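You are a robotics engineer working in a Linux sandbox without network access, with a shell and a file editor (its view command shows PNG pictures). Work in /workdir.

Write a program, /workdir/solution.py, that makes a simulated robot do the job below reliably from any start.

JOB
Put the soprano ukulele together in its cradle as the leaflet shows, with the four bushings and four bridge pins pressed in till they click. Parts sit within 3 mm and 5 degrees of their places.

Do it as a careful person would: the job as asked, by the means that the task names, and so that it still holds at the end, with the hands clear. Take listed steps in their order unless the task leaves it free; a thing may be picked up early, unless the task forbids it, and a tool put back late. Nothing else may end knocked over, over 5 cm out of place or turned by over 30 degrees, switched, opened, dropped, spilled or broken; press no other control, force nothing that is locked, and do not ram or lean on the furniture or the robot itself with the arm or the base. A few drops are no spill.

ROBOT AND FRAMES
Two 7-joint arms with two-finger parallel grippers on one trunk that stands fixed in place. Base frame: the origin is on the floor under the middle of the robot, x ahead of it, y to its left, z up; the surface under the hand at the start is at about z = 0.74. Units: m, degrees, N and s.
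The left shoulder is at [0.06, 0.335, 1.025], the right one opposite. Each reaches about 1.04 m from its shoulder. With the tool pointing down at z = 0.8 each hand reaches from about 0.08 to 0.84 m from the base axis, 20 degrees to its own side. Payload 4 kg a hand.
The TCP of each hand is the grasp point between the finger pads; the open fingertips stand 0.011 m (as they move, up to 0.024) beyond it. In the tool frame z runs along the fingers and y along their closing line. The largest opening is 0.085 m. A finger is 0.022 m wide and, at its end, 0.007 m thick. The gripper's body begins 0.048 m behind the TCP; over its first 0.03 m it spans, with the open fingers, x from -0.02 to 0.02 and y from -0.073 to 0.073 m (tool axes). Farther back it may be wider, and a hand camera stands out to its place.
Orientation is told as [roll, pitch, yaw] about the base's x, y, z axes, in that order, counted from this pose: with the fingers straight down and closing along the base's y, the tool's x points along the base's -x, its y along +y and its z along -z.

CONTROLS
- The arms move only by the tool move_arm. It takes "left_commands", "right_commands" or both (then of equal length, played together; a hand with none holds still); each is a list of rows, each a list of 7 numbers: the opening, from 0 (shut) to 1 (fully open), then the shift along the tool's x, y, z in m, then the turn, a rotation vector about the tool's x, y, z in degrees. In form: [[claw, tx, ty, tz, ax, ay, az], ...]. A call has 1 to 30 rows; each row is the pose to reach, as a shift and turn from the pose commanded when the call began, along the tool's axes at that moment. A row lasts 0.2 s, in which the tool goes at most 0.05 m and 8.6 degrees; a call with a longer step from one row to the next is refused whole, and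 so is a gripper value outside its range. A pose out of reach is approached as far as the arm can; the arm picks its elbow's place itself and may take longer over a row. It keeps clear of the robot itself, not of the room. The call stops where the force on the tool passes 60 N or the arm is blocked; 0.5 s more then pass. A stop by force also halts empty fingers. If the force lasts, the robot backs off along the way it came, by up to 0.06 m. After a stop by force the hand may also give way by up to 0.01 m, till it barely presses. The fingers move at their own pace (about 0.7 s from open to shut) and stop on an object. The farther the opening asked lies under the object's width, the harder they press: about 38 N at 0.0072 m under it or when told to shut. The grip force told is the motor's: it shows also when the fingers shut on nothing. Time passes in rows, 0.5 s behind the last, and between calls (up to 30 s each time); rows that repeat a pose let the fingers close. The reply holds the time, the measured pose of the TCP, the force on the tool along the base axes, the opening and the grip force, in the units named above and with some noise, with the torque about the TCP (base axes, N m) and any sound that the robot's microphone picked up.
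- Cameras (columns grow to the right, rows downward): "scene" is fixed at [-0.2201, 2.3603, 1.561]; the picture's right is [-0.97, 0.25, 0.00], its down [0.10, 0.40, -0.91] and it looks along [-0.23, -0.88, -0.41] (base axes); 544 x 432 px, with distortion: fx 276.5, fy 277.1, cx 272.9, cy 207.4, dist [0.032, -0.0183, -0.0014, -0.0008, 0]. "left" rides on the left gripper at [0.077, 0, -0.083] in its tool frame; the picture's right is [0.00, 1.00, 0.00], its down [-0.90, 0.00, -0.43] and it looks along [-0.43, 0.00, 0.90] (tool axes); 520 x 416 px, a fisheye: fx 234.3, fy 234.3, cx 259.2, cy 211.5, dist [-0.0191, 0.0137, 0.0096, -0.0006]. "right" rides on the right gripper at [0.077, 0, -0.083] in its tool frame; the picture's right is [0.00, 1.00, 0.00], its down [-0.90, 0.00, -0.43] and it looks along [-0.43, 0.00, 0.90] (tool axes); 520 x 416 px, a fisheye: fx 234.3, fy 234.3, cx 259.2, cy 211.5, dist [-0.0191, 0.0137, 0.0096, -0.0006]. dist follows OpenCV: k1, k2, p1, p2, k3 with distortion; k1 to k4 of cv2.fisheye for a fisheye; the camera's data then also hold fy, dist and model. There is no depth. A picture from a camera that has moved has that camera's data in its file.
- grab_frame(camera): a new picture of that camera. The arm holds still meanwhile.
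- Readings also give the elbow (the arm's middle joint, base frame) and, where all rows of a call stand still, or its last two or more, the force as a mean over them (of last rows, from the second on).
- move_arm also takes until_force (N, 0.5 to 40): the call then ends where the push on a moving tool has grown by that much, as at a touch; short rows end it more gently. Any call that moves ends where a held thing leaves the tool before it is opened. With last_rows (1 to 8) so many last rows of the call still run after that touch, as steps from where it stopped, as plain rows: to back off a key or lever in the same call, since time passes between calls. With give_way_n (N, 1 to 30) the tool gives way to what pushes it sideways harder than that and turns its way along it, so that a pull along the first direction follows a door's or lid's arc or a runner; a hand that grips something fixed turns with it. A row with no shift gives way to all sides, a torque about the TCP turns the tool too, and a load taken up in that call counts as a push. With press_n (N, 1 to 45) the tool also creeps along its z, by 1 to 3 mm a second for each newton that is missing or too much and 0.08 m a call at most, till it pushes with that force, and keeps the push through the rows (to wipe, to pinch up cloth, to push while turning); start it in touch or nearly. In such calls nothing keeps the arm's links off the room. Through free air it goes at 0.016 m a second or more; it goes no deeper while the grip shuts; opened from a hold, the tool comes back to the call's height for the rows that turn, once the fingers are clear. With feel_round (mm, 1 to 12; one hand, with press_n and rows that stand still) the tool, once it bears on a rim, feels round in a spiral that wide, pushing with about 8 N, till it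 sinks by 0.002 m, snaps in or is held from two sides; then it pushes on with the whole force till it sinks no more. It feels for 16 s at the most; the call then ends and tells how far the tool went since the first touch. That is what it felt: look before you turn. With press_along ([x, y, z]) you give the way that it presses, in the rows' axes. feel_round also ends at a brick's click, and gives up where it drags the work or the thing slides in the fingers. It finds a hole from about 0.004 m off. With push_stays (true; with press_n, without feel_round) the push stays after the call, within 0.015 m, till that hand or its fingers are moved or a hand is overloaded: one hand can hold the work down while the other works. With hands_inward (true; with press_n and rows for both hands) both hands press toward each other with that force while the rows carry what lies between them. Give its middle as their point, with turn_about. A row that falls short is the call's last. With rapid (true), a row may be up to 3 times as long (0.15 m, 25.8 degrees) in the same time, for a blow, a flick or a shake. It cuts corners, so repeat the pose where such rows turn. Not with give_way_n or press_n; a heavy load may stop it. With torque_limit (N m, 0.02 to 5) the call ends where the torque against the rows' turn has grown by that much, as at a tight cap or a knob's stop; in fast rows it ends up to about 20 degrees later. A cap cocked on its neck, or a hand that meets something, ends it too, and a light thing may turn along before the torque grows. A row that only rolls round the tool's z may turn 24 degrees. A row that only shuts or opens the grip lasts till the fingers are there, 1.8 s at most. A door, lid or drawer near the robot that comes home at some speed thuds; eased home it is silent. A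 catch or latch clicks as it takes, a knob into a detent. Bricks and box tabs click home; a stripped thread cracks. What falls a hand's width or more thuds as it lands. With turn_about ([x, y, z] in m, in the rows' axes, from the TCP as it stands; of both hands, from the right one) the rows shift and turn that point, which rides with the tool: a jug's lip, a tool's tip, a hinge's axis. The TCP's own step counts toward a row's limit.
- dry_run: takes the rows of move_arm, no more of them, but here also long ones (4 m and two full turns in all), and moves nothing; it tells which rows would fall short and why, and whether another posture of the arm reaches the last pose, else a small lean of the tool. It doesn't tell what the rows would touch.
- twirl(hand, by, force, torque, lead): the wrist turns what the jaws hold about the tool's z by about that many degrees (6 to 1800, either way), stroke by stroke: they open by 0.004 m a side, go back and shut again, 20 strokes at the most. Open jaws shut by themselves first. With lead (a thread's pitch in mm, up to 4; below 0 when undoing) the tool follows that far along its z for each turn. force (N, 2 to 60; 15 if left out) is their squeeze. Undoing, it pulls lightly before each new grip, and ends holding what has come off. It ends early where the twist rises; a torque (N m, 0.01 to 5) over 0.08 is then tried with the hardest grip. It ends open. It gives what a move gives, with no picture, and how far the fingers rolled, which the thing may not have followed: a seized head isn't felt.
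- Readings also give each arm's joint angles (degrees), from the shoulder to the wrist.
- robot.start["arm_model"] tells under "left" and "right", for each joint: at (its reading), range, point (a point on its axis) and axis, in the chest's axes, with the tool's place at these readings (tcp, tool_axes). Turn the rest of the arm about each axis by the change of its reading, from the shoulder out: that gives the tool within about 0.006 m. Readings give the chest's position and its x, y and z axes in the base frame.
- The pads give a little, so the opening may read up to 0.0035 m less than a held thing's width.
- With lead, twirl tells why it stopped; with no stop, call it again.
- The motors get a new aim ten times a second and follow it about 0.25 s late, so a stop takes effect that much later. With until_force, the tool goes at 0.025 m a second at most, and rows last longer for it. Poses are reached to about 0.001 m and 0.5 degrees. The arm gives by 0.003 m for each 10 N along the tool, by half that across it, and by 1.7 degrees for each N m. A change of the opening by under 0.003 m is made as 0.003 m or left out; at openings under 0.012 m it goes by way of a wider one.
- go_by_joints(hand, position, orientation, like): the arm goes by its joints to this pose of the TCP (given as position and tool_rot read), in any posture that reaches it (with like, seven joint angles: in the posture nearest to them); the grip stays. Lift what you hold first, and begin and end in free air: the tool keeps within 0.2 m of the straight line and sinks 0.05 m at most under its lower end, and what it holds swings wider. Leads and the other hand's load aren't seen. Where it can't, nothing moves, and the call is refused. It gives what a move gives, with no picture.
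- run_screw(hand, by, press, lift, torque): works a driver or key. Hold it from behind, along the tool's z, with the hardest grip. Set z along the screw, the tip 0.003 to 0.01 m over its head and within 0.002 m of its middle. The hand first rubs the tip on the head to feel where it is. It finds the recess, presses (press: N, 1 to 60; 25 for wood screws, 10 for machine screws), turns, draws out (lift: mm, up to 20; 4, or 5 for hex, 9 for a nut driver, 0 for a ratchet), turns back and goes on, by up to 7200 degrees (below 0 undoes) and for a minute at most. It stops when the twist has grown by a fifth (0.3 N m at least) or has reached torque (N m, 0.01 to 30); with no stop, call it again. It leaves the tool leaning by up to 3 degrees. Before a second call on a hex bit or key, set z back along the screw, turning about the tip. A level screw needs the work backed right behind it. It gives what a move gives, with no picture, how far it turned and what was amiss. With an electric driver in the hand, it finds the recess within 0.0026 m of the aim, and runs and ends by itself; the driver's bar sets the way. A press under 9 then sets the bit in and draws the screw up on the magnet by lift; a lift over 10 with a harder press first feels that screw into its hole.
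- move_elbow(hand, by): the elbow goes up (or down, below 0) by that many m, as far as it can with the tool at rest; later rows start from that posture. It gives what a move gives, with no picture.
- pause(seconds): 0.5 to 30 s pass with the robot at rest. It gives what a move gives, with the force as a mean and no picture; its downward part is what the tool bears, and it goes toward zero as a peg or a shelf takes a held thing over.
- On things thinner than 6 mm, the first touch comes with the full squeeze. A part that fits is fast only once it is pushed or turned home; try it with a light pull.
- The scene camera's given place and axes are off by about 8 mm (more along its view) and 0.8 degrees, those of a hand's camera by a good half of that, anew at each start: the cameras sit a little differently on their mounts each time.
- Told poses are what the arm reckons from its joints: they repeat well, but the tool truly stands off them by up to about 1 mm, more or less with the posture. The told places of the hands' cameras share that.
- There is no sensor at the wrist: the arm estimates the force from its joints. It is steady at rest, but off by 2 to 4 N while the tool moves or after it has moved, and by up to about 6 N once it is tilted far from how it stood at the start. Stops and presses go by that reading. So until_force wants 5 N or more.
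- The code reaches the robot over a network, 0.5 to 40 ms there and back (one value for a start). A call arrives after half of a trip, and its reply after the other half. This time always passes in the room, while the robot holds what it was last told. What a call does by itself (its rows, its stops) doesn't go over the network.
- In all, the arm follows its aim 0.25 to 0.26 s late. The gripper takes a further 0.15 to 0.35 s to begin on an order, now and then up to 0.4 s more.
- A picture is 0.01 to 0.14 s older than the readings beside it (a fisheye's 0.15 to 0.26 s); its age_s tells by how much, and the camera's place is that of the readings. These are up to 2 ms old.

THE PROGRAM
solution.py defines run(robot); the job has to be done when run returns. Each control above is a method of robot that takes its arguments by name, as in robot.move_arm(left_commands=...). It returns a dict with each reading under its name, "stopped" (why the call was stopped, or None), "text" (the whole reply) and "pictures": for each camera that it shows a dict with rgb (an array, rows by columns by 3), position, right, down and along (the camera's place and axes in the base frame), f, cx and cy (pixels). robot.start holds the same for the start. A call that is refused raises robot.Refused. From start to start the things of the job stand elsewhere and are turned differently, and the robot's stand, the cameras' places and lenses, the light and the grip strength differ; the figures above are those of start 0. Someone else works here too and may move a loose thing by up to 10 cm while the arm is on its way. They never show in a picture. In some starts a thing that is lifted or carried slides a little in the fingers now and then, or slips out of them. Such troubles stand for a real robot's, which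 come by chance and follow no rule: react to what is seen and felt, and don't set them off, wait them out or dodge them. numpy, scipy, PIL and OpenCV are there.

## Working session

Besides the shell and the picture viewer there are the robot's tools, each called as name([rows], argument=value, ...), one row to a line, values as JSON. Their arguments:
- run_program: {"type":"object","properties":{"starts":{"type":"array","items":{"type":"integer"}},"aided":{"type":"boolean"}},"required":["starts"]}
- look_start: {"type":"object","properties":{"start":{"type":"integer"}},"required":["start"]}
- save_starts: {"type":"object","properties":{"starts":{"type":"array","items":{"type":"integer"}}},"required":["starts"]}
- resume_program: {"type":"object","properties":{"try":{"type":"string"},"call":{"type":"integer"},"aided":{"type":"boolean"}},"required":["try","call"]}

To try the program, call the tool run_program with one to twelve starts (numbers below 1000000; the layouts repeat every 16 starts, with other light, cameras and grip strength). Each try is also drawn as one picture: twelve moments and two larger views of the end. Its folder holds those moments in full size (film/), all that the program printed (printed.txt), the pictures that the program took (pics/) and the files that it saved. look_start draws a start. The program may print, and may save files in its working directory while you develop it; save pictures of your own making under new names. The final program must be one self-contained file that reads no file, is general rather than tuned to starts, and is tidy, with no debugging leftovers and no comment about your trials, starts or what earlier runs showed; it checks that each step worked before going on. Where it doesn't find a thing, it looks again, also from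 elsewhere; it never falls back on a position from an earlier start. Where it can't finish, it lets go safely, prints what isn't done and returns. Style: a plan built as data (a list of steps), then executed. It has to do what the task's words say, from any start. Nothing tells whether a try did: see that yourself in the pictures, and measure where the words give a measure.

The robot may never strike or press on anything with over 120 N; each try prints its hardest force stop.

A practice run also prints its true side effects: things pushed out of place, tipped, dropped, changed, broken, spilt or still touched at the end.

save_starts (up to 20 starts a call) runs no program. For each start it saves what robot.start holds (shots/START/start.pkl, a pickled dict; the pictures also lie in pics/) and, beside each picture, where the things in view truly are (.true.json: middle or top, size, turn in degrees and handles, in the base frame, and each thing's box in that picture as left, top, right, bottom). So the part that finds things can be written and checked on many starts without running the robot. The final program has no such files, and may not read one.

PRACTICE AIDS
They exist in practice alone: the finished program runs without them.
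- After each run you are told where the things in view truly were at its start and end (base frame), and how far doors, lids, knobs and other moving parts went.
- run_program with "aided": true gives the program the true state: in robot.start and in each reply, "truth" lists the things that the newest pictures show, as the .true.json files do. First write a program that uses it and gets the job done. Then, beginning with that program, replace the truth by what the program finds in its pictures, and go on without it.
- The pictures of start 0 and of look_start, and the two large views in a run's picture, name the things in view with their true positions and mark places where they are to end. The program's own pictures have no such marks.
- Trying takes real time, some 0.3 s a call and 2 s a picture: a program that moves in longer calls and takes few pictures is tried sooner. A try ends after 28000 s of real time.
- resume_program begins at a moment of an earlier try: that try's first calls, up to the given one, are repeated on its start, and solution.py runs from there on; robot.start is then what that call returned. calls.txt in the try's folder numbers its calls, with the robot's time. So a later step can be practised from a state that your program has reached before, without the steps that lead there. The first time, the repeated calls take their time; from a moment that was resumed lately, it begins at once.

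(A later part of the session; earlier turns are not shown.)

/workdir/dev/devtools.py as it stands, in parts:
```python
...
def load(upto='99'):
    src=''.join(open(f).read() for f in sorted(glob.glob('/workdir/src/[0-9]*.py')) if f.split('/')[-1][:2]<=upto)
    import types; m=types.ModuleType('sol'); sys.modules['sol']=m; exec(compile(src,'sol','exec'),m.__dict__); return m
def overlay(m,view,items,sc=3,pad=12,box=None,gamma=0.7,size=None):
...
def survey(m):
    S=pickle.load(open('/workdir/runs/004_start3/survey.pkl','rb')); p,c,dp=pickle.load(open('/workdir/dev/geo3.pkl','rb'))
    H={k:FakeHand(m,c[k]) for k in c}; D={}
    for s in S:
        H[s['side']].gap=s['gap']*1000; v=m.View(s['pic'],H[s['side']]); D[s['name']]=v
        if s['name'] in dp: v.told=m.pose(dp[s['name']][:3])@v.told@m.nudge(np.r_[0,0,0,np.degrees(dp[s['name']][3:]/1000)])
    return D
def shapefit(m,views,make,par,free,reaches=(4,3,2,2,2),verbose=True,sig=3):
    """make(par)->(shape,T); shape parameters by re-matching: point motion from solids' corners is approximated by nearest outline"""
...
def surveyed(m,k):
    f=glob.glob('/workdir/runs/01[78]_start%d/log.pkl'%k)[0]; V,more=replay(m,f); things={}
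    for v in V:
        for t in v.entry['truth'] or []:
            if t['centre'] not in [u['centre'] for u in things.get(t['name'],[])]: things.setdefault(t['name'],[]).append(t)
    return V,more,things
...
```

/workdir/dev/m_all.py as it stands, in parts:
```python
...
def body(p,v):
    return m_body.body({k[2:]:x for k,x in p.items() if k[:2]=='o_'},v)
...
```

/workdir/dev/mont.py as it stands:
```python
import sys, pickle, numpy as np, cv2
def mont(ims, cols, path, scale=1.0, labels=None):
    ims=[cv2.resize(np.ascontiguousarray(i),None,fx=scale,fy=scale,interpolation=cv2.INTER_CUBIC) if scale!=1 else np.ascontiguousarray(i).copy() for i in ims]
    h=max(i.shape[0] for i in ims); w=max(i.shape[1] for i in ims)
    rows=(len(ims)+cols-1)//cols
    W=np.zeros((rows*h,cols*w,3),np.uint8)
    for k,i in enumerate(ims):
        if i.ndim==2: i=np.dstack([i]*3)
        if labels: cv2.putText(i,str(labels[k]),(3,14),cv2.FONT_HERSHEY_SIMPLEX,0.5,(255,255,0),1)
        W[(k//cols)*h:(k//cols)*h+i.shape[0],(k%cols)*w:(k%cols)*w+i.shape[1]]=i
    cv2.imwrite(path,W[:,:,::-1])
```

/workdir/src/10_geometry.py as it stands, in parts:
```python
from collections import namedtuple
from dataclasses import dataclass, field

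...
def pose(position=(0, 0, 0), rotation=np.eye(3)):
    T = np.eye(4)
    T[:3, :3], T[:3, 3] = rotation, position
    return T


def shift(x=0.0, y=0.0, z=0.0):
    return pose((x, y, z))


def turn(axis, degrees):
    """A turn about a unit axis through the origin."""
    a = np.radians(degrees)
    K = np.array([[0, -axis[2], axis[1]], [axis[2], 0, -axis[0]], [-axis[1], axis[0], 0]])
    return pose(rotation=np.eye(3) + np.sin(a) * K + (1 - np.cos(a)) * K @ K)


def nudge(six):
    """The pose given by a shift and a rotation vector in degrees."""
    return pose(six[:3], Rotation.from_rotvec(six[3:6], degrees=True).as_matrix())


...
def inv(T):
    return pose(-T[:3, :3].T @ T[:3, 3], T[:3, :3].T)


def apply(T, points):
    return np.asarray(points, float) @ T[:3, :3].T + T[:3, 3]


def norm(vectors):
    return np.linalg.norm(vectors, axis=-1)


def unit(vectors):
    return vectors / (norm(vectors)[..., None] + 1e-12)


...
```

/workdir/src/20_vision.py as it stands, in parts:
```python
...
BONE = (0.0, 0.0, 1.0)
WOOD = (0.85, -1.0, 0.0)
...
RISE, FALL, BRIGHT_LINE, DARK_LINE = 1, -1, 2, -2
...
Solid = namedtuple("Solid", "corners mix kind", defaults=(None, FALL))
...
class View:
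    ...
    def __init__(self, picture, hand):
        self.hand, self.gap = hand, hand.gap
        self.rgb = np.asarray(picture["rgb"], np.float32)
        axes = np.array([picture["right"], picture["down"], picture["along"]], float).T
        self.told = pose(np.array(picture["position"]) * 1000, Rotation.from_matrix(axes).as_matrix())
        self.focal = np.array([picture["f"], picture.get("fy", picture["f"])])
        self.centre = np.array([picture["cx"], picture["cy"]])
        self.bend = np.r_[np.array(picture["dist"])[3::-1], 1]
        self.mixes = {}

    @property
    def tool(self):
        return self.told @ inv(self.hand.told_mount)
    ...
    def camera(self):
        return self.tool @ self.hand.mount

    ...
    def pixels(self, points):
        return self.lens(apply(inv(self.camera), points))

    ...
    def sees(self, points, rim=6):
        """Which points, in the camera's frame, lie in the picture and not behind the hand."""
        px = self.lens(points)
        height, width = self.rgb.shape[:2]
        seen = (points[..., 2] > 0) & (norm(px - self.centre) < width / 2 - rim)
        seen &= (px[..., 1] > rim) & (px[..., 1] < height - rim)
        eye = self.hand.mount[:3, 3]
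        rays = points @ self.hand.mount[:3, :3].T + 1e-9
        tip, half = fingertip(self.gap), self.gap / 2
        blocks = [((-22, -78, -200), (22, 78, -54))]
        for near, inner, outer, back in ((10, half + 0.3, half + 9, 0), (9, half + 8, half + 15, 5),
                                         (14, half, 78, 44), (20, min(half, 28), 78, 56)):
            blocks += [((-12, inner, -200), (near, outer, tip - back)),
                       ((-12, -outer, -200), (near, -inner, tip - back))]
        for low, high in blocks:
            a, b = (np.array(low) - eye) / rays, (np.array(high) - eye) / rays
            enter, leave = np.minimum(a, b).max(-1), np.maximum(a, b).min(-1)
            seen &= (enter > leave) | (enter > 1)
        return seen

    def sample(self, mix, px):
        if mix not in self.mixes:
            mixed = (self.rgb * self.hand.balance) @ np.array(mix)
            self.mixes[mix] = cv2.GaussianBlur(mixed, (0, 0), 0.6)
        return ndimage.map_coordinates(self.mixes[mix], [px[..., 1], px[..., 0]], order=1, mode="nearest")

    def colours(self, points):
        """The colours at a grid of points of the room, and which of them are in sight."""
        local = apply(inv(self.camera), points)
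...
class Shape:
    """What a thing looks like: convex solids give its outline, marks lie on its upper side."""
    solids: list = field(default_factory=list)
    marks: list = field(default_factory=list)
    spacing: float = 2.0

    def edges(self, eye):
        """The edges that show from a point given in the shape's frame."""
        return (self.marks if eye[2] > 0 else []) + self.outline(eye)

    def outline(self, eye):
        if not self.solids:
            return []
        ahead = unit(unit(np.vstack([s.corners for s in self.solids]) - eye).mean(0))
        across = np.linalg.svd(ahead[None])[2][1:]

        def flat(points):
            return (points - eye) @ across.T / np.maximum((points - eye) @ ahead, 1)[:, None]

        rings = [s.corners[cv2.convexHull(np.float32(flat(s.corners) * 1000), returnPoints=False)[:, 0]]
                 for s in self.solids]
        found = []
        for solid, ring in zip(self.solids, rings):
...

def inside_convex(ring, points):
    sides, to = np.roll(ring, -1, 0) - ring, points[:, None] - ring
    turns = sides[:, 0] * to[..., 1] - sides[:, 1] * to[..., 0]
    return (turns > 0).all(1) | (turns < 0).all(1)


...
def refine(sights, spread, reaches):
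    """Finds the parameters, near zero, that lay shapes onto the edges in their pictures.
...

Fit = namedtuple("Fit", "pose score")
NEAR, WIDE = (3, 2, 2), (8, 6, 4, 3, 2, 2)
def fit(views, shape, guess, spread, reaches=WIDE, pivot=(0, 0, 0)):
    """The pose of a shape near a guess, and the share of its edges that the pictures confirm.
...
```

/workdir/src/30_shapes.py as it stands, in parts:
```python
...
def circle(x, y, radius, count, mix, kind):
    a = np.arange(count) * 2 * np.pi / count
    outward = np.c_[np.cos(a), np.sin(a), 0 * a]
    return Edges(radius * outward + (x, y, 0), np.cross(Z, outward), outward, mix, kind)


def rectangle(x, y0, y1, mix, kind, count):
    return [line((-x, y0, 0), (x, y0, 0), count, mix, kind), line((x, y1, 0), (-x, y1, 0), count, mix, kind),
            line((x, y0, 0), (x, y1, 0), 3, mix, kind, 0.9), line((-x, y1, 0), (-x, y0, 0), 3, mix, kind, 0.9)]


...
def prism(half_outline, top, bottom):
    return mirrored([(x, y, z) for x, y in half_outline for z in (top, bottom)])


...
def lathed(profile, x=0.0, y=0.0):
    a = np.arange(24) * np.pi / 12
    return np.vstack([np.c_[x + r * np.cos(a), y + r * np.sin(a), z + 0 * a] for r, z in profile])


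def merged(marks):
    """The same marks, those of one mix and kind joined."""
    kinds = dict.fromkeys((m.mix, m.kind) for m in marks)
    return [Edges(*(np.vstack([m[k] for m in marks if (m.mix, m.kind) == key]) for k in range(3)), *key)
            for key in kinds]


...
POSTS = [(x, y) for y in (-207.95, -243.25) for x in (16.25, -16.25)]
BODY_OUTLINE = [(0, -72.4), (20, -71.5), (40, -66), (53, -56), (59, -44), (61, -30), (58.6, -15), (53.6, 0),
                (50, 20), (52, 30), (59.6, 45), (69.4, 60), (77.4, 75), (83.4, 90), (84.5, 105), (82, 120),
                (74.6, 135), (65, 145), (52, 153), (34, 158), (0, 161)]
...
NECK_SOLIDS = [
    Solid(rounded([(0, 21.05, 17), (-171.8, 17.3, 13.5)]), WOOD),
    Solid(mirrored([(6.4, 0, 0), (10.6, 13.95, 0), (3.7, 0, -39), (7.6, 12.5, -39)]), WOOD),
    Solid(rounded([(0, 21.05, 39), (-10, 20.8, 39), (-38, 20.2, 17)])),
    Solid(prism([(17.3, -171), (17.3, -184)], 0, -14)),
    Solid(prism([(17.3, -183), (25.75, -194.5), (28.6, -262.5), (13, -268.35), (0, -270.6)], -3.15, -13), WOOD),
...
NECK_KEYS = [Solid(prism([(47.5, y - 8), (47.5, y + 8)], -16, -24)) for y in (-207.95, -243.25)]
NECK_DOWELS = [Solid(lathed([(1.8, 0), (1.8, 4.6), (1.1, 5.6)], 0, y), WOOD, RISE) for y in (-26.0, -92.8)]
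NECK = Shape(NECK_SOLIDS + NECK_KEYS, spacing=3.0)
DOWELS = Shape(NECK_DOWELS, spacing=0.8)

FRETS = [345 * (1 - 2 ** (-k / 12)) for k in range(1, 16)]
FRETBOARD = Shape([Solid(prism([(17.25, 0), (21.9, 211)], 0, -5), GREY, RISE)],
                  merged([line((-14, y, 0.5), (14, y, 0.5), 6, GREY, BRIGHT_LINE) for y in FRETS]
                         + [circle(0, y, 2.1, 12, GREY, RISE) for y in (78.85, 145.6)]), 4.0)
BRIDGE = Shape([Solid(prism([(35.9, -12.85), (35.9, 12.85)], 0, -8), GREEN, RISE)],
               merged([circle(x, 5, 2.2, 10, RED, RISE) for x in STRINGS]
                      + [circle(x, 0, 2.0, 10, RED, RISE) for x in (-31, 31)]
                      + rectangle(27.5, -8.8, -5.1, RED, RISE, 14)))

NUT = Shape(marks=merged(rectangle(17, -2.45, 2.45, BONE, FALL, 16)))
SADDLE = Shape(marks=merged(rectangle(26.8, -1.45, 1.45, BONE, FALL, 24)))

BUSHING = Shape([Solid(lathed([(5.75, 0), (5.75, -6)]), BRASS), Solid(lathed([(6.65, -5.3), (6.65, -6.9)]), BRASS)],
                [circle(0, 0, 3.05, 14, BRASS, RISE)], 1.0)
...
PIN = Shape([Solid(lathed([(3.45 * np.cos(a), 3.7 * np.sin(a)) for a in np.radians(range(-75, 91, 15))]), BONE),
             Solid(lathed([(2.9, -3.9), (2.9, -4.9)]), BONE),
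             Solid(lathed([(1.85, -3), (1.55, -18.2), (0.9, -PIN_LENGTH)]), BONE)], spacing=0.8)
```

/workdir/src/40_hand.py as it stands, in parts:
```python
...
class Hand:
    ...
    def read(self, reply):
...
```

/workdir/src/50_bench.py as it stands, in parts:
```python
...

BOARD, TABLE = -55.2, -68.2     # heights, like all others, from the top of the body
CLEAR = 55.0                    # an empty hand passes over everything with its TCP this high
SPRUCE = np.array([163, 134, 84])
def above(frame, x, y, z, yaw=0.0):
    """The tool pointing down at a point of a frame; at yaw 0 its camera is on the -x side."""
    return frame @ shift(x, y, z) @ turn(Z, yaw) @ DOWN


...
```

View /workdir/v/a.png

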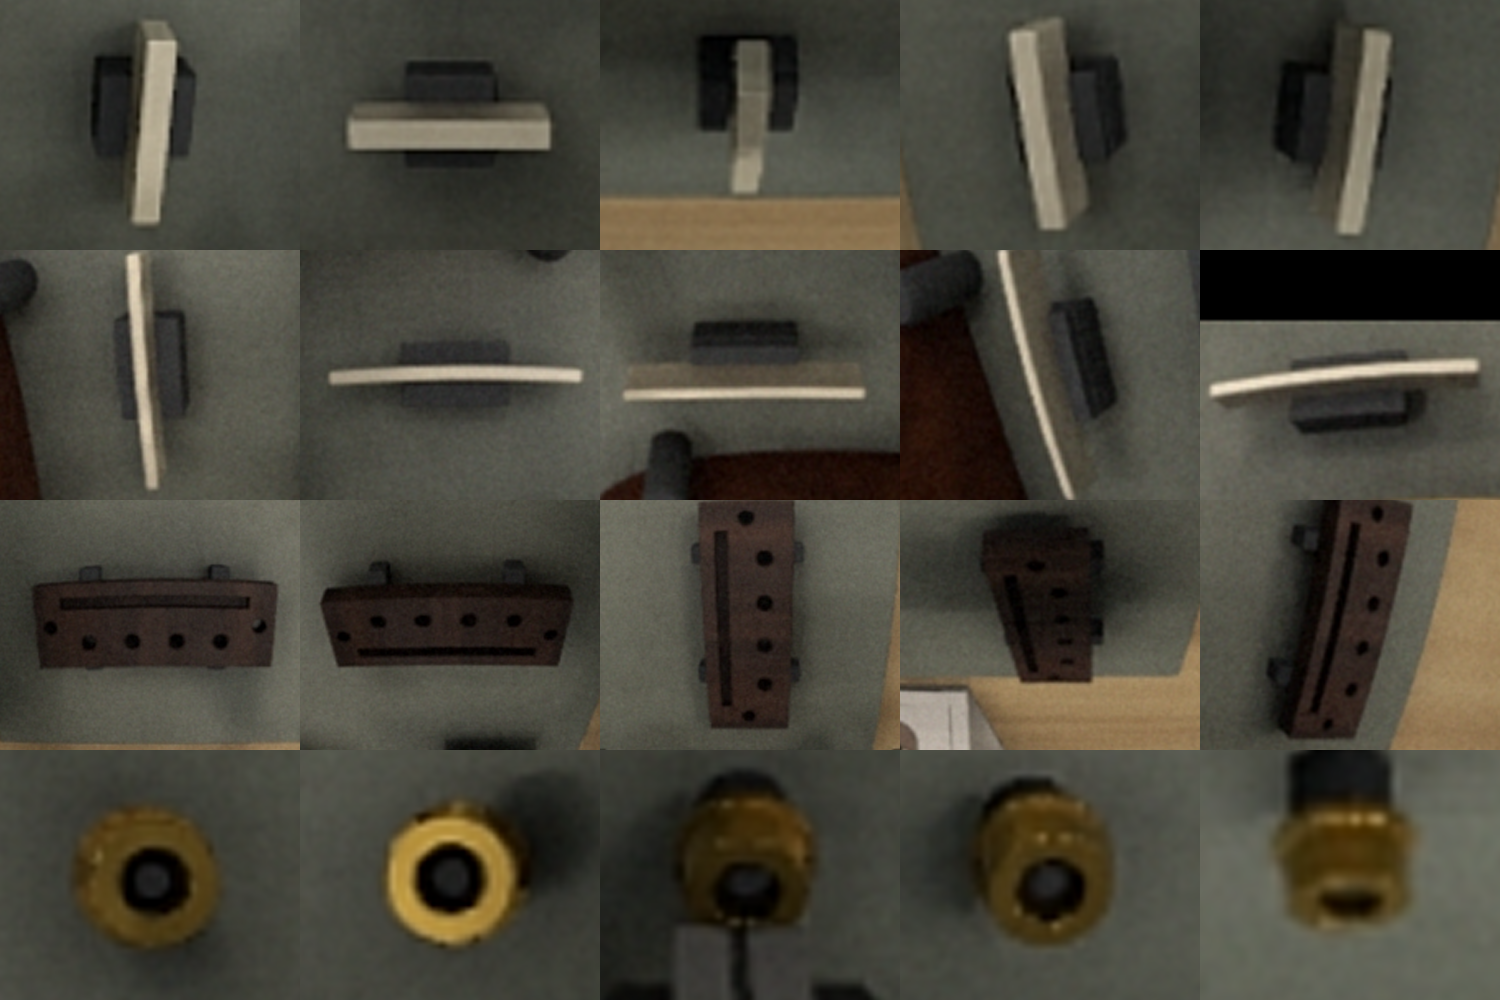

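```bash
cd /workdir; sed -n 1,30p dev/e8.py; echo ......; sed -n 8,61p dev/e9.py; grep -h "stopped" runs/01[0-4]*/printed.txt | sed 's/.*stopped/stopped/' | cut -c1-170 | sort | uniq -c | sort -rn | head -8; grep -h -i "heard\|left the\|slip" runs/0*/printed.txt | cut -c1-330 | head
```

```text
def grip_pose(hand, part, point, yaw, width, **lean):
    tip = fingertip(width); x, y, z = point
    upright = above(part, x, y, z + tip, yaw)
    T = hand.leaning(upright, Z * tip, **lean)
    corners = apply(inv(part) @ T, [(sx * 11, sy * width / 2, tip) for sx in (-1, 1) for sy in (-1, 1)]).reshape(2, 2, 3)
    low = corners[..., 2].min(0).mean()
    print('lean', rel(upright, T)[3:], 'pad lows', corners[..., 2].min(0) + z - low)
    return pose(part[:3, 2] * (z - low)) @ T

def run(robot):
    robot = _Counting(robot); robot.n = 110
    b = load_state(robot, '/workdir/runs/009_start14/neck.pkl'); R, L = b.hands['right'], b.hands['left']
    try:
        L.move(shift(z=100) @ L.tool); L = b.take_hand('left')
        neck = b.body @ shift(0, -73, 0); views = []
        for y in (-20, -110):
            L.travel(L.leaning(above(neck, 0, y, 40, 90), Z * 40), b.height(CLEAR)); L.rest(); views.append(L.look())
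        g = fit(views, BODY, b.body, [1, 1, .5, 0, 0, .3]); print('body', rel(b.body, g.pose), g.score)
        f = fit(views, NECK, neck, [1, 1, .5, .2, 0, .3]); print('neck', rel(b.body, f.pose), f.score); neck = f.pose
        f = fit(views, DOWELS, neck, [1, 1, 0, 0, 0, .3], NEAR); print('dowels', rel(b.body, f.pose), f.score)
        part = b.body @ shift(152, -45.7, -40); views = []
        grip = grip_pose(L, part, (0, 110, -4.3), 90, 39.4, pitching=25)
        L.travel(L.in_reach(shift(0, 50, 40) @ grip, 719), b.height(CLEAR), 56); L.rest(); views.append(L.look())
        L.move(L.in_reach(shift(z=20) @ grip, 719)); L.rest(); views.append(L.look())
        f = fit(views, FRETBOARD, part, [2, 2, 1, .3, .3, 1], pivot=(0, 105, 0)); print('fret', rel(part, f.pose), f.score); part = f.pose
        grip = grip_pose(L, part, (0, 110, -4.3), 90, 39.4, pitching=25)
        L.move(grip, pace=5, until_force=10); say(L, 'at'); L.look(); L.fingers(0); say(L, 'shut'); held = inv(L.tool) @ part
        L.move(shift(z=12) @ L.aim, pace=4); L.rest(); say(L, 'lift')
        f = fit([L.look()], FRETBOARD, L.tool @ held, [2, 2, 2, 2, 4, 2], pivot=(0, 110, -2)); print('held', rel(L.tool @ held, f.pose), f.score, truth(L.reply, 'fret'))
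        goal = neck @ shift(0, -171.6, 5)
......
    return pose(part[:3, 2] * (z - low)) @ T
HEAD = Shape([NECK_SOLIDS[4], NECK_SOLIDS[3]] + NECK_KEYS, spacing=1.5)
def press(b, R, spot, yaw, force, depth=15):
    R.move(above(spot, 0, 0, 24.3 + 8, yaw), 0, settle=4)
    R.move(shift(z=-8 - depth) @ R.aim, pace=1.5, until_force=force); say(R, 'press'); print('    tip', apply(inv(spot) @ R.tool, Z * 24.3))
    R.move(shift(z=30) @ R.aim)
def run(robot):
    robot = _Counting(robot); robot.n = 160
    b = load_state(robot, '/workdir/runs/011_start14/fret.pkl'); R, L = b.hands['right'], b.hands['left']
    try:
        R = b.take_hand('right'); neck = b.neck; views = []
        for x in (70, 0):
            R.travel(above(neck, x, -210, 45, 0), b.height(CLEAR), 85); R.rest(); views.append(R.look())
        f = fit(views, HEAD, neck, [1, 1, .5, 0, 0, .2], pivot=(0, -220, 0)); print('head', rel(neck, f.pose), f.score); neck = f.pose
        part = b.body @ shift(142, -425.6, -36.3); views = []
        grip = grip_pose(R, part, (0, 0, -4), 0, 5)
        R.travel(R.in_reach(shift(0, 30, 30) @ grip, 719), b.height(CLEAR), 24); R.rest(); views.append(R.look())
        R.move(R.in_reach(shift(z=14) @ grip, 719)); R.rest(); views.append(R.look())
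        f = fit(views, NUT, part, [2, 2, .5, 0, 0, 2]); print('nut', rel(part, f.pose), f.score); part = f.pose
        grip = grip_pose(R, part, (0, 0, -4), 0, 5)
        R.move(grip, pace=5, until_force=10); say(R, 'at'); R.look(); R.fingers(0); say(R, 'shut'); held = inv(R.tool) @ part
        R.move(shift(z=12) @ R.aim, pace=4); R.rest(); say(R, 'lift')
        f = fit([R.look()], NUT, R.tool @ held, [2, 1, .5, 1, 2, 1]); print('held', rel(R.tool @ held, f.pose), f.score, truth(R.reply, 'nut'))
        goal = neck @ shift(0, -174.7, 7)
        R.move(shift(-20, 0, 60) @ R.aim, pace=12)
        R.move(shift(z=26) @ goal @ inv(held), pace=15); R.move(shift(z=12) @ goal @ inv(held), pace=5); R.rest(); say(R, 'hover')
        v = R.look(); f = fit([v], NUT, R.tool @ held, [2, 1, .5, 1, 2, 1]); print('held', rel(R.tool @ held, f.pose), f.score, truth(R.reply, 'nut'))
        for z in (8, 5, 3, 2, 0):
            R.move(shift(z=z) @ goal @ inv(held), pace=1.5, until_force=8); say(R, 'z%d' % z); print('    ', rel(goal, R.tool @ held))
        R.look(); R.fingers(14); R.move(shift(z=20) @ R.aim, 40); R.rest(); v = R.look(); print(truth(R.reply, 'nut'))
        press(b, R, goal, 0, 20); print(truth(R.reply, 'nut'))
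        b.neck = neck; save_state(b, 'nut')
        for k, (x, y) in enumerate([(-53, -390.6), (-23, -435.6)]):
            part = b.body @ shift(x, y, -40.1); views = []
            grip = grip_pose(R, part, (0, 0, -4.5), 0, 11)
            R.travel(shift(70, 0, 10) @ grip, b.height(CLEAR), 26); R.rest(); views.append(R.look())
            R.move(shift(z=12) @ grip); R.rest(); views.append(R.look())
            f = fit(views, BUSHING, part, [2, 2, .5, 0, 0, 0]); print('bush', rel(part, f.pose), f.score); part = f.pose
            grip = grip_pose(R, part, (0, 0, -4.5), 0, 11)
            R.move(grip, pace=5, until_force=10); say(R, 'at'); R.look(); R.fingers(0); say(R, 'shut'); held = inv(R.tool) @ part
            R.move(shift(z=15) @ R.aim, pace=4); R.rest(); say(R, 'lift')
            f = fit([R.look()], BUSHING, R.tool @ held, [2, 1, .3, 1, 2, 0]); print('held', rel(R.tool @ held, f.pose), f.score)
            goal = neck @ shift(*POSTS[k], 3.85)
            R.move(shift(z=65) @ R.aim, pace=12)
            R.move(shift(z=28) @ goal @ inv(held), pace=15); R.move(shift(z=18) @ goal @ inv(held), pace=5); R.rest(); say(R, 'hover')
            v = R.look(); f = fit([v], BUSHING, R.tool @ held, [2, 1, .3, 1, 2, 0]); print('held', rel(R.tool @ held, f.pose), f.score)
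            f = fit([v], HEAD, neck, [1, 1, .3, 0, 0, .1], pivot=(0, -220, 0)); print('head', rel(neck, f.pose), f.score)
            for z, F in ((13, 8), (8, 8), (3, 8), (0, 8), (-5, 20), (-8, 30)):
                R.move(shift(z=z) @ goal @ inv(held), pace=1.5, until_force=F); say(R, 'z%d' % z); print('    ', rel(goal, R.tool @ held), [t for t in truth(R.reply, 'bushing') if t[0][2] > .78])
            R.look(); R.fingers(20); R.move(shift(z=25) @ R.aim); R.rest(); v = R.look()
            f = fit([v], BUSHING, goal, [.3, .3, 3, 0, 0, 0]); print('placed', rel(goal, f.pose), f.score)
        save_state(b, 'bush')
    finally:
        dump(body=b.body)
      1 stopped in row 22 (left hand): the force on the tool changed by as much as was asked; the commanded pose now lies on the row's line, as far along as the tool got"]
      1 stopped in row 19 (left hand): the force on the tool changed by as much as was asked; the commanded pose now lies on the row's line, as far along as the tool got"]
      1 stopped in row 14 (right hand): the force on the tool changed by as much as was asked; the commanded pose now lies on the row's line, as far along as the tool got"]
z-8        t334.3 [ 650.32 -168.24  835.55] F [-1.8 -1.7 23.1] gap 6.7 grip 0.7  ['heard: snap']
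z-8        t355.5 [ 617.02 -167.84  835.45] F [-3.3 -2.3 29.2] gap 6.7 grip 1.0  ['heard: snap']
```

```bash
cd /workdir; python3 - <<'E'
import sys; sys.path.insert(0,'dev')
from devtools import *
m=load(); D=survey(m)
N=m.shift(583+144.8,60.6-108.1,808.2-15.1)
vs=[D[k] for k in ('R_head0','R_head1','R_neck3','R_necklow3','R_head90','R_head180','R_nut90')]
f=m.fit(vs,m.NECK,N,[2,2,2,.3,.3,.5]); N=f.pose; print(f.score)
def mk(p): return m.Shape([m.Solid(m.lathed([(p['r'],-2),(p['r'],p['z']-p['c']),(p['r']-p['c'],p['z'])],x,y),m.WOOD,m.RISE) for x,y in m.POSTS],spacing=0.7),N
p=shapefit(m,vs,mk,dict(r=2.9,z=12,c=1.0),['r','z','c'],(5,4,3,2,2))
mont([overlay(m,v,[mk(p)],size=380) for v in vs[:4]],4,'v/a.png')
E
```

```text
0.9103164871714929
r=2.44(0.03) z=11.62(0.19) c=0.89(0.23) n 984 score 0.40
```

View /workdir/v/a.png

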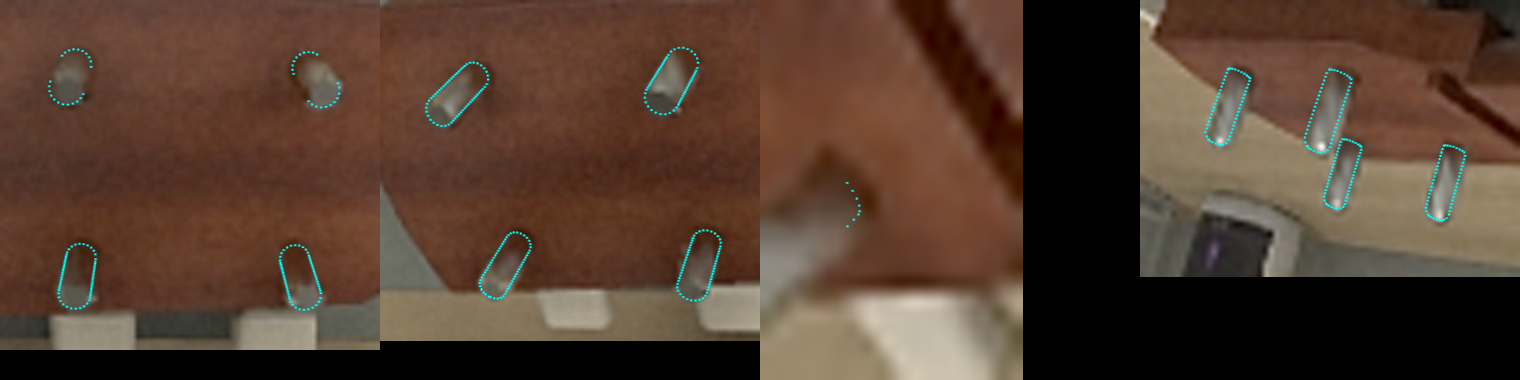

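```bash
cd /workdir; python3 - <<'E'
s=open('src/20_vision.py').read()
s=s.replace('''        self.mixes = {}

''','''        self.mixes = {}
        self.covers = []        # outlines, in pixels, of things that hide what is looked for

''',1)
s=s.replace('''            seen &= (enter > leave) | (enter > 1)
        return seen
''','''            seen &= (enter > leave) | (enter > 1)
        for outline in self.covers:
            seen &= ~inside_convex(outline, px)
        return seen

    def behind(self, shape, place):
        """The same picture, less what a shape at some place hides."""
        view = copy.copy(self)
        view.covers = self.covers + [hull(self.pixels(apply(place, solid.corners))) for solid in shape.solids]
        return view
''')
s=s.replace('''    spacing: float = 2.0

''','''    spacing: float = 2.0

    @property
    def corners(self):
        return np.vstack([solid.corners for solid in self.solids] or [mark.points for mark in self.marks])

    @property
    def middle(self):
        return (self.corners.min(0) + self.corners.max(0)) / 2

''')
s=s.replace('''        if not self.solids:
            return []
        ahead = unit(unit(np.vstack([s.corners for s in self.solids]) - eye).mean(0))''','''        if not any(solid.mix for solid in self.solids):
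            return []
        ahead = unit(unit(self.corners - eye).mean(0))''')
s=s.replace('''def inside_convex(ring, points):
    sides, to = np.roll(ring, -1, 0) - ring, points[:, None] - ring
    turns = sides[:, 0] * to[..., 1] - sides[:, 1] * to[..., 0]
    return (turns > 0).all(1) | (turns < 0).all(1)
''','''def hull(points):
    """The outline of some points, seen from above."""
    return cv2.convexHull(np.float32(points[:, :2]).copy())[:, 0].astype(float)


def inside_convex(ring, points):
    sides, to = np.roll(ring, -1, 0) - ring, points[..., None, :] - ring
    turns = sides[:, 0] * to[..., 1] - sides[:, 1] * to[..., 0]
    return (turns > 0).all(-1) | (turns < 0).all(-1)
''')
a=s.index('Fit = namedtuple')
s=s[:a]+'''Fit = namedtuple("Fit", "pose score scores")
NEAR, WIDE = (3, 2, 2), (8, 6, 4, 3, 2, 2)


def fit(views, shape, guess, spread, reaches=WIDE, axes=None):
    """The pose of a shape near a guess, and the share of its edges that the pictures confirm.

    spread holds the doubt in the guess: shifts along some axes, then turns about them. Unless
    given, these are the room's axes through the shape's middle.
    """
    if axes is None:
        axes = pose(apply(guess, shape.middle))
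    local = inv(axes) @ guess
    sights = [(view, shape, lambda x, eye=inv(view.camera) @ axes: eye @ nudge(x) @ local) for view in views]
    x, counts = refine(sights, spread, reaches)
    seen, fitting = np.array(counts).T
    return Fit(axes @ nudge(x) @ local, fitting.sum() / max(seen.sum(), 16), fitting / np.maximum(seen, 16))
'''
open('src/20_vision.py','w').write(s)
s=open('src/10_geometry.py').read()
s=s.replace("from collections import namedtuple\n","import copy\nfrom collections import namedtuple\n")
open('src/10_geometry.py','w').write(s)

s=open('src/30_shapes.py').read()
s=s.replace('''NECK = Shape(NECK_SOLIDS + NECK_KEYS, spacing=3.0)
DOWELS = Shape(NECK_DOWELS, spacing=0.8)
''','''NECK_POSTS = [Solid(lathed([(2.45, -3), (2.45, 11.6)], x, y)) for x, y in POSTS]
NECK = Shape(NECK_SOLIDS + NECK_KEYS + NECK_DOWELS + NECK_POSTS, spacing=3.0)
HEAD = Shape(NECK_SOLIDS[3:] + NECK_KEYS + NECK_POSTS, spacing=1.5)
''')
s=s.replace('''NECK_DOWELS = [Solid(lathed([(1.8, 0), (1.8, 4.6), (1.1, 5.6)], 0, y), WOOD, RISE) for''','''NECK_DOWELS = [Solid(lathed([(1.8, 0), (1.8, 4.6), (1.1, 5.6)], 0, y), WOOD, RISE) for''')
s=s.replace('''NUT = Shape(marks=merged(rectangle(17, -2.45, 2.45, BONE, FALL, 16)))
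SADDLE = Shape(marks=merged(rectangle(26.8, -1.45, 1.45, BONE, FALL, 24)))
''','''

def bone_block(length, width, height):
    """A white block, of which the top is much brighter than the sides."""
    return Shape([Solid(prism([(length / 2, -width / 2), (length / 2, width / 2)], 0, -height))],
                 merged(rectangle(length / 2, -width / 2, width / 2, BONE, FALL, int(length / 2))))


NUT = bone_block(34, 4.9, 11)
SADDLE = bone_block(53.6, 2.9, 10)
''')
open('src/30_shapes.py','w').write(s)
E
cat > src/33_kit.py <<'E'


# ---------------------------------------------------------------- the parts and the workboard

# Mixes of the logarithms of red, green and blue in which a material stands out in any light.
PALE, YELLOW, REDDISH, DARK_RED = (0, 0, 1), (0, 0.7, -0.7), (1.6, -1.6, 0), (1, -1.6, 0)


@dataclass(eq=False)
class Kind:
    """A kind of part: how it looks, how it may lie and how it is held."""
    name: str
    side: str               # the hand that fits it
    shape: Shape
    tint: tuple
    grip: tuple             # x, y, z of the fingertips' middle and the yaw of the tool
    width: float            # between the fingers
    lyings: tuple = (0,)    # how far it may be tipped about its x when it lies about
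    period: int = 360       # the turn about its z that leaves it the same, 0 if any does
    least: float = 0.5      # the share of its edges that a picture has to confirm

    def lying(self, tip):
        """Its pose when it lies tipped on a floor, with its middle over the origin."""
        corners = apply(turn(X, tip), self.shape.corners)
        middle = (corners.min(0) + corners.max(0)) / 2
        return shift(-middle[0], -middle[1], -corners[:, 2].min()) @ turn(X, tip)


NECKS = Kind("neck", "right", NECK, REDDISH, (0, -95, -14, -90), 38.0, lyings=(0, 4))
FRETBOARDS = Kind("fretboard", "left", FRETBOARD, DARK_RED, (0, 110, -4.3, 90), 40.0)
NUTS = Kind("nut", "right", NUT, PALE, (0, 0, -4.5, 180), 5.2, period=180)
BUSHINGS = Kind("bushing", "right", BUSHING, YELLOW, (0, 0, -4.5, 180), 12.3, period=0)
BRIDGES = Kind("bridge", "left", BRIDGE, DARK_RED, (0, 0, -6.5, 180), 26.0, least=0.35)
SADDLES = Kind("saddle", "left", SADDLE, PALE, (0, 0, -4, 180), 3.2, period=180)
PINS = Kind("pin", "left", PIN, PALE, (0, 0, 0, 0), 7.0, lyings=(83,), period=0, least=0.55)


@dataclass(eq=False)
class Part:
    """One part, and where it was last seen."""
    kind: Kind
    pose: np.ndarray
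    fitted: bool = False

    @property
    def middle(self):
        return apply(self.pose, self.kind.shape.middle)


def box(x0, x1, y0, y1):
    return np.array([(x0, y0), (x1, y0), (x1, y1), (x0, y1)], float)


def disc(radius, x=0.0, y=0.0):
    return lathed([(radius, 0)], x, y)[:, :2]


def both_sides(half_outline):
    return np.vstack([half_outline, np.array(half_outline)[::-1] * (-1, 1)])


# Outlines and heights, in the body's frame, of the workboard and what is fixed to it.
BOARD, TABLE = -55.2, -68.2
FIXTURES = [
    (box(-98.5, 202, -471, 288), BOARD),
    (both_sides(BODY_OUTLINE), 0),
    *[(disc(5.5, side * x, y), -35) for side in (-1, 1) for x, y in ((91.5, 107), (46, 162), (60.5, 10), (64, -46))],
    (box(-7, 7, -317, -276), -13.5),
    (box(138, 152, -350, -308), -28),
    *[(box(x - 4, x + 4, -106, -94), -47) for x in (131.5, 158.5)],
    *[(box(124, 180, y - 4, y + 4), -45) for y in (-13, 127)],
    (box(134, 150, -434, -417), -47),
    *[(disc(4, x, y), -47) for x, y in ((-53, -390.6), (-23, -435.6), (7, -390.6), (37, -435.6))],
    *[(box(x - 4, x + 4, 222, 257), -47) for x in (117, 157)],
    (box(-35, -11, 191, 208), -47),
    (box(-81.7, 54.3, 239, 259), -46.5),
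]


class Relief:
    """A map of how high the workboard, its fixtures and some parts stand."""

    CELL, CORNER, SIZE = 0.5, np.array([-320, -640]), np.array([1280, 2360])

    def __init__(self, body, parts):
        self.body = body
        outlines = list(FIXTURES)
        for part in parts:
            for solid in part.kind.shape.solids:
                corners = apply(inv(body) @ part.pose, solid.corners)
                outlines.append((hull(corners), corners[:, 2].max()))
        self.heights = np.full(self.SIZE[::-1], TABLE, np.float32)
        for outline, top in sorted(outlines, key=lambda item: item[1]):
            cv2.fillPoly(self.heights, [np.int32((outline - self.CORNER) / self.CELL * 16)], float(top), shift=4)

    def under(self, points):
        """The height in the room of what lies under some points."""
        cells = np.rint((apply(inv(self.body), points)[..., :2] - self.CORNER) / self.CELL)
        cells = np.clip(cells, 0, self.SIZE - 1).astype(int)
        return self.heights[cells[..., 1], cells[..., 0]] + self.body[2, 3]

    def gap(self, points):
        """By how much the lowest of some points clears what is under it."""
        return (points[..., 2] - self.under(points)).min(-1)

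    def gap_under(self, shape, place):
        """By how much a shape clears what is under it."""
        gaps = []
        for solid in shape.solids:
            corners = apply(place, solid.corners)
            low, high, outline = corners.min(0), corners.max(0), hull(corners)
            grid = np.dstack(np.meshgrid(*(np.linspace(a, b, int((b - a) / 2) + 5) for a, b in zip(low[:2], high[:2]))))
            grid = grid[inside_convex(outline - 0.8 * unit(outline - outline.mean(0)), grid)]
            gaps.append(self.gap(np.c_[grid, np.full(len(grid), low[2])]))
        return min(gaps)

    def in_sight(self, eye, point):
        return self.gap(point + np.arange(8, 120)[:, None] * unit(eye - point)) > 0
E
cat > src/35_search.py <<'E'


# ---------------------------------------------------------------- searching in pictures

class Plot:
    """A level rectangle of the room, divided into square cells, on which pictures are laid out."""

    def __init__(self, frame, x_range, y_range, cell):
        self.frame, self.cell, self.corner = frame, cell, np.array([x_range[0], y_range[0]], float)
        x, y = np.meshgrid(np.arange(*x_range, cell), np.arange(*y_range, cell))
        self.points = apply(frame, np.dstack([x, y, 0 * x]))

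    def place(self, column, row, yaw=0.0):
        return self.frame @ shift(*(self.corner + np.array([column, row]) * self.cell)) @ turn(Z, yaw)

    def stencil(self, polygons, yaw, rim):
        """Some polygons turned about their origin, and a band of a width round them."""
        size = int((max(norm(np.array(p)).max() for p in polygons) + rim) / self.cell) + 2
        inner = np.zeros((2 * size + 1,) * 2, np.uint8)
        for polygon in polygons:
            corners = np.array(polygon) @ turn(Z, yaw)[:2, :2].T / self.cell + size
            cv2.fillPoly(inner, [np.int32(corners * 16)], 1, shift=4)
        distance = cv2.distanceTransform(1 - inner, cv2.DIST_L2, 3) * self.cell
        return np.float32(inner), np.float32((distance > 0) & (distance <= rim))

    def best(self, scores, yaws, count, apart):
        """The best places in a stack of score maps, one map for each yaw: (score, pose)."""
        top, found = np.max(scores, 0), []
        for _ in range(count):
            row, column = np.unravel_index(top.argmax(), top.shape)
            yaw = yaws[np.argmax([s[row, column] for s in scores])]
            found.append((float(top[row, column]), self.place(column, row, yaw)))
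            cv2.circle(top, (int(column), int(row)), int(apart / self.cell), -9, -1)
        return found


def mean_under(stencil, values, seen):
    """The mean of the seen values under a stencil, wherever it is put; unseen parts count for little."""
    total, area = (cv2.filter2D(np.float32(a), -1, stencil, borderType=cv2.BORDER_CONSTANT)
                   for a in (values * seen, seen))
    return total / np.maximum(area, 0.6 * stencil.sum())


def spot_body(view, height, near=None):
    """The likeliest place of the pale top with its dark sound hole: (score, pose)."""
    if near is None:
        plot, yaws = Plot(shift(z=height), (200, 1000), (-550, 550), 3.0), np.arange(-180, 180, 6)
    else:
        plot, yaws = Plot(near, (-130, 130), (-120, 200), 1.0), np.arange(-6, 7, 1.5)
    colours, seen = view.colours(plot.points)
    light = np.log(colours[..., 0] + colours[..., 1] + 8)
    light -= np.median(light[seen])
    hole, ring = plot.stencil([disc(19)], 0, 32)
    darkness = mean_under(ring, light, seen) - mean_under(hole, light, seen)
    scores = []
    for yaw in yaws:
        top, round_it = plot.stencil([both_sides(BODY_OUTLINE)], yaw, 15)
        paleness = mean_under(top, light, seen) - mean_under(round_it, light, seen)
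        scores.append(np.minimum(paleness + 0.3 * darkness, 2 * darkness))
    return plot.best(scores, yaws, 1, 50)[0]


def spot(view, kind, lying, floor, reach, count):
    """Patches of a part's colour and outline near a point of a floor: (score, pose of their middle)."""
    corners = apply(lying, kind.shape.corners)
    breadth, length = np.sort(np.ptp(corners[:, :2], axis=0))
    cell = float(np.clip(breadth / 14, 1, 3))
    plot = Plot(pose(floor + 0.7 * corners[:, 2].max() * Z), (-reach, reach), (-reach, reach), cell)
    colours, seen = view.colours(plot.points)
    tint = cv2.GaussianBlur(np.float32(np.log(colours + 6) @ kind.tint), (0, 0), 0.7)
    tint[~seen] = 9
    window = np.ones((int((breadth + 12) / cell) | 1,) * 2, np.uint8)
    contrast = np.minimum(tint - cv2.morphologyEx(tint, cv2.MORPH_OPEN, window), 0.8) * seen
    outlines = [hull(apply(lying, solid.corners)) for solid in kind.shape.solids if solid not in NECK_KEYS]
    yaws = np.arange(0, 360, np.degrees(5 * cell / length))
    if kind.period == 180 or length < breadth + 1:
        yaws = yaws[yaws < (kind.period or 1)]
    scores = []
    for yaw in yaws:
        inner, rim = plot.stencil(outlines, yaw, 3 + 2 * cell)
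        scores.append(cv2.filter2D(contrast, -1, inner / inner.sum() - rim / rim.sum(), borderType=cv2.BORDER_CONSTANT))
    return plot.best(scores, yaws, count, 0.4 * length + 4)


def settlings(kind, lying, patch, eye, relief):
    """The poses in which a part would rest on something and still be seen at a patch."""
    sight, top = patch[:3, 3] - eye, 0.7 * apply(lying, kind.shape.corners)[:, 2].max()
    floors = relief.under(patch[:3, 3] + Plot(np.eye(4), (-75, 76), (-75, 76), 2.5).points)
    found = []
    for floor in np.unique(floors.round()):
        middle = eye + sight * (floor + top - eye[2]) / sight[2]
        place = pose(middle - top * Z, patch[:3, :3])
        if abs(relief.gap_under(kind.shape, place @ lying)) < 2.5 and not (found and floor < found[-1][2, 3] + 3):
            found.append(place)
    flips = (0, 180) if kind.period == 360 or kind is PINS else (0,)
    return [place @ turn(Z, flip) @ lying for place in found for flip in flips]


def recognise(views, kind, relief, floor=None, reach=280, count=4):
    """The parts of a kind that some pictures show and the relief doesn't hold yet, the surest first."""
    patches = []
    for view in views:
        centre = np.r_[view.camera[:2, 3], relief.body[2, 3] + BOARD] if floor is None else floor
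        for tip in kind.lyings:
            patches += [(score, patch, view, kind.lying(tip))
                        for score, patch in spot(view, kind, kind.lying(tip), centre, reach, count) if score > 0.1]
    found = []
    for score, patch, view, lying in sorted(patches, key=lambda item: -item[0]):
        for guess in settlings(kind, lying, patch, view.camera[:3, 3], relief):
            middle = apply(guess, kind.shape.middle)
            seeing = sorted((v for v in views if v is view or relief.in_sight(v.camera[:3, 3], middle)),
                            key=lambda v: (v is not view, norm(v.camera[:3, 3] - middle)))
            found.append((score, fit(seeing[:3], kind.shape, guess, [3, 3, 1.5, 0.3, 0.3, 5], (6, 4, 3, 2, 2))))
    return found
E
sed -i 's/^Solid = namedtuple.*/\n\n@dataclass(eq=False)\nclass Solid:\n    """A convex solid, and the kind of edge that it makes against its background, if it makes any."""\n    corners: np.ndarray\n    mix: tuple = None\n    kind: int = FALL/' src/20_vision.py
python3 - <<'E'
s=open('/workdir/src/50_bench.py').read()
s=s.replace("BOARD, TABLE = -55.2, -68.2     # heights, like all others, from the top of the body\n","")
open('/workdir/src/50_bench.py','w').write(s)
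E
cat > dev/t_search.py <<'E'
import sys,time; sys.path.insert(0,'dev')
from devtools import *
m=load(); names={'neck':'ukulele neck','fretboard':'fretboard','nut':'bone nut','bushing':'tuner bushing','bridge':'bridge','saddle':'bone saddle','pin':'bridge pin'}
for k in map(int,sys.argv[1].split(',')):
    V,more,things=surveyed(m,k); B=more['body']; S=[v for v in V if v.entry.get('survey')]; parts=[]
    for kind,n in ((m.NECKS,1),(m.FRETBOARDS,1),(m.BRIDGES,1),(m.SADDLES,1),(m.NUTS,1),(m.BUSHINGS,4),(m.PINS,4)):
        t=time.time(); R=m.Relief(B,parts); F=m.recognise(S,kind,R,count=n+1); F.sort(key=lambda f:-f[1].score); out=[]; keep=[]
        for sc,f in F:
            c=m.apply(f.pose,kind.shape.middle)
            if any(m.norm(c-q)<12 for q in keep): continue
            keep.append(c); d=min(m.norm(np.array(u['centre'])*1000-c) for u in things[names[kind.name]])
            if len(keep)<=n: parts.append(m.Part(kind,f.pose))
            if len(keep)<=n+2: out.append('%.2f/%.2f(%s)'%(sc,f.score,'%.0f'%d if d<20 else ','.join('%.0f'%x for x in (c-B[:3,3]))))
        print(k,kind.name,len(F),'%.1fs'%(time.time()-t),' '.join(out))
E
python3 dev/t_search.py 0,8
```

```text
0 neck 50 20.2s 0.53/0.94(1) 0.57/0.36(16) 0.27/0.24(190,-170,-37)
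0 fretboard 32 4.7s 0.30/0.22(80,238,-49) 0.29/0.19(135,77,-42) 0.29/0.14(86,81,2)
0 bridge 22 7.1s 0.39/0.93(1) 0.39/0.58(12) 0.35/0.23(-85,554,-66)
0 saddle 15 10.0s 0.57/0.98(1) 0.50/0.75(148,137,-54) 0.32/0.70(144,-8,-44)
0 nut 13 7.6s 0.65/0.88(1) 0.47/0.70(148,147,-53) 0.57/0.45(-27,195,-35)
0 bushing 26 6.1s 0.33/0.76(1) 0.31/0.75(0) 0.33/0.73(1) 0.38/0.70(0) 0.29/0.63(-242,562,-63) 0.29/0.57(-201,576,-64)Traceback (most recent call last):
  File "/workdir/dev/t_search.py", line 7, in <module>
    t=time.time(); R=m.Relief(B,parts); F=m.recognise(S,kind,R,count=n+1); F.sort(key=lambda f:-f[1].score); out=[]; keep=[]
                                          ~~~~~~~~~~~^^^^^^^^^^^^^^^^^^^^
  File "sol", line 690, in recognise
  File "sol", line 674, in settlings
  File "sol", line 577, in gap_under
  File "sol", line 567, in gap
    return umr_minimum(a, axis, None, out, keepdims, initial, where)
ValueError: zero-size array to reduction operation minimum which has no identity
```

```bash
cd /workdir; cat > dev/t_tint.py <<'E'
import sys,time; sys.path.insert(0,'dev')
from devtools import *
m=load(); ims=[]
for k,j in ((0,4),(8,4),(9,7),(13,4)):
  V,more,things=surveyed(m,k); B=more['body']; S=[v for v in V if v.entry.get('survey')]; v=S[j]
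  plot=m.Plot(m.pose(np.r_[v.camera[:2,3],B[2,3]-50]),(-280,280),(-280,280),2.2); c,seen=v.colours(plot.points); ims.append(np.uint8(np.clip(c,0,255))*seen[...,None])
  for tint,w in ((m.DARK_RED,56),((0,-1,0),56),((1.6,-2,0.4),56),(m.REDDISH,70),(m.PALE,19)):
    t=cv2.GaussianBlur(np.float32(np.log(c+6)@tint),(0,0),0.7); t[~seen]=9; W=np.ones((int(w/2.2)|1,)*2,np.uint8)
    ims.append(np.uint8(np.minimum(t-cv2.morphologyEx(t,cv2.MORPH_OPEN,W),0.8)*seen*318))
mont(ims,6,'v/a.png')
E
python3 dev/t_tint.py
```

```text
(no output)
```

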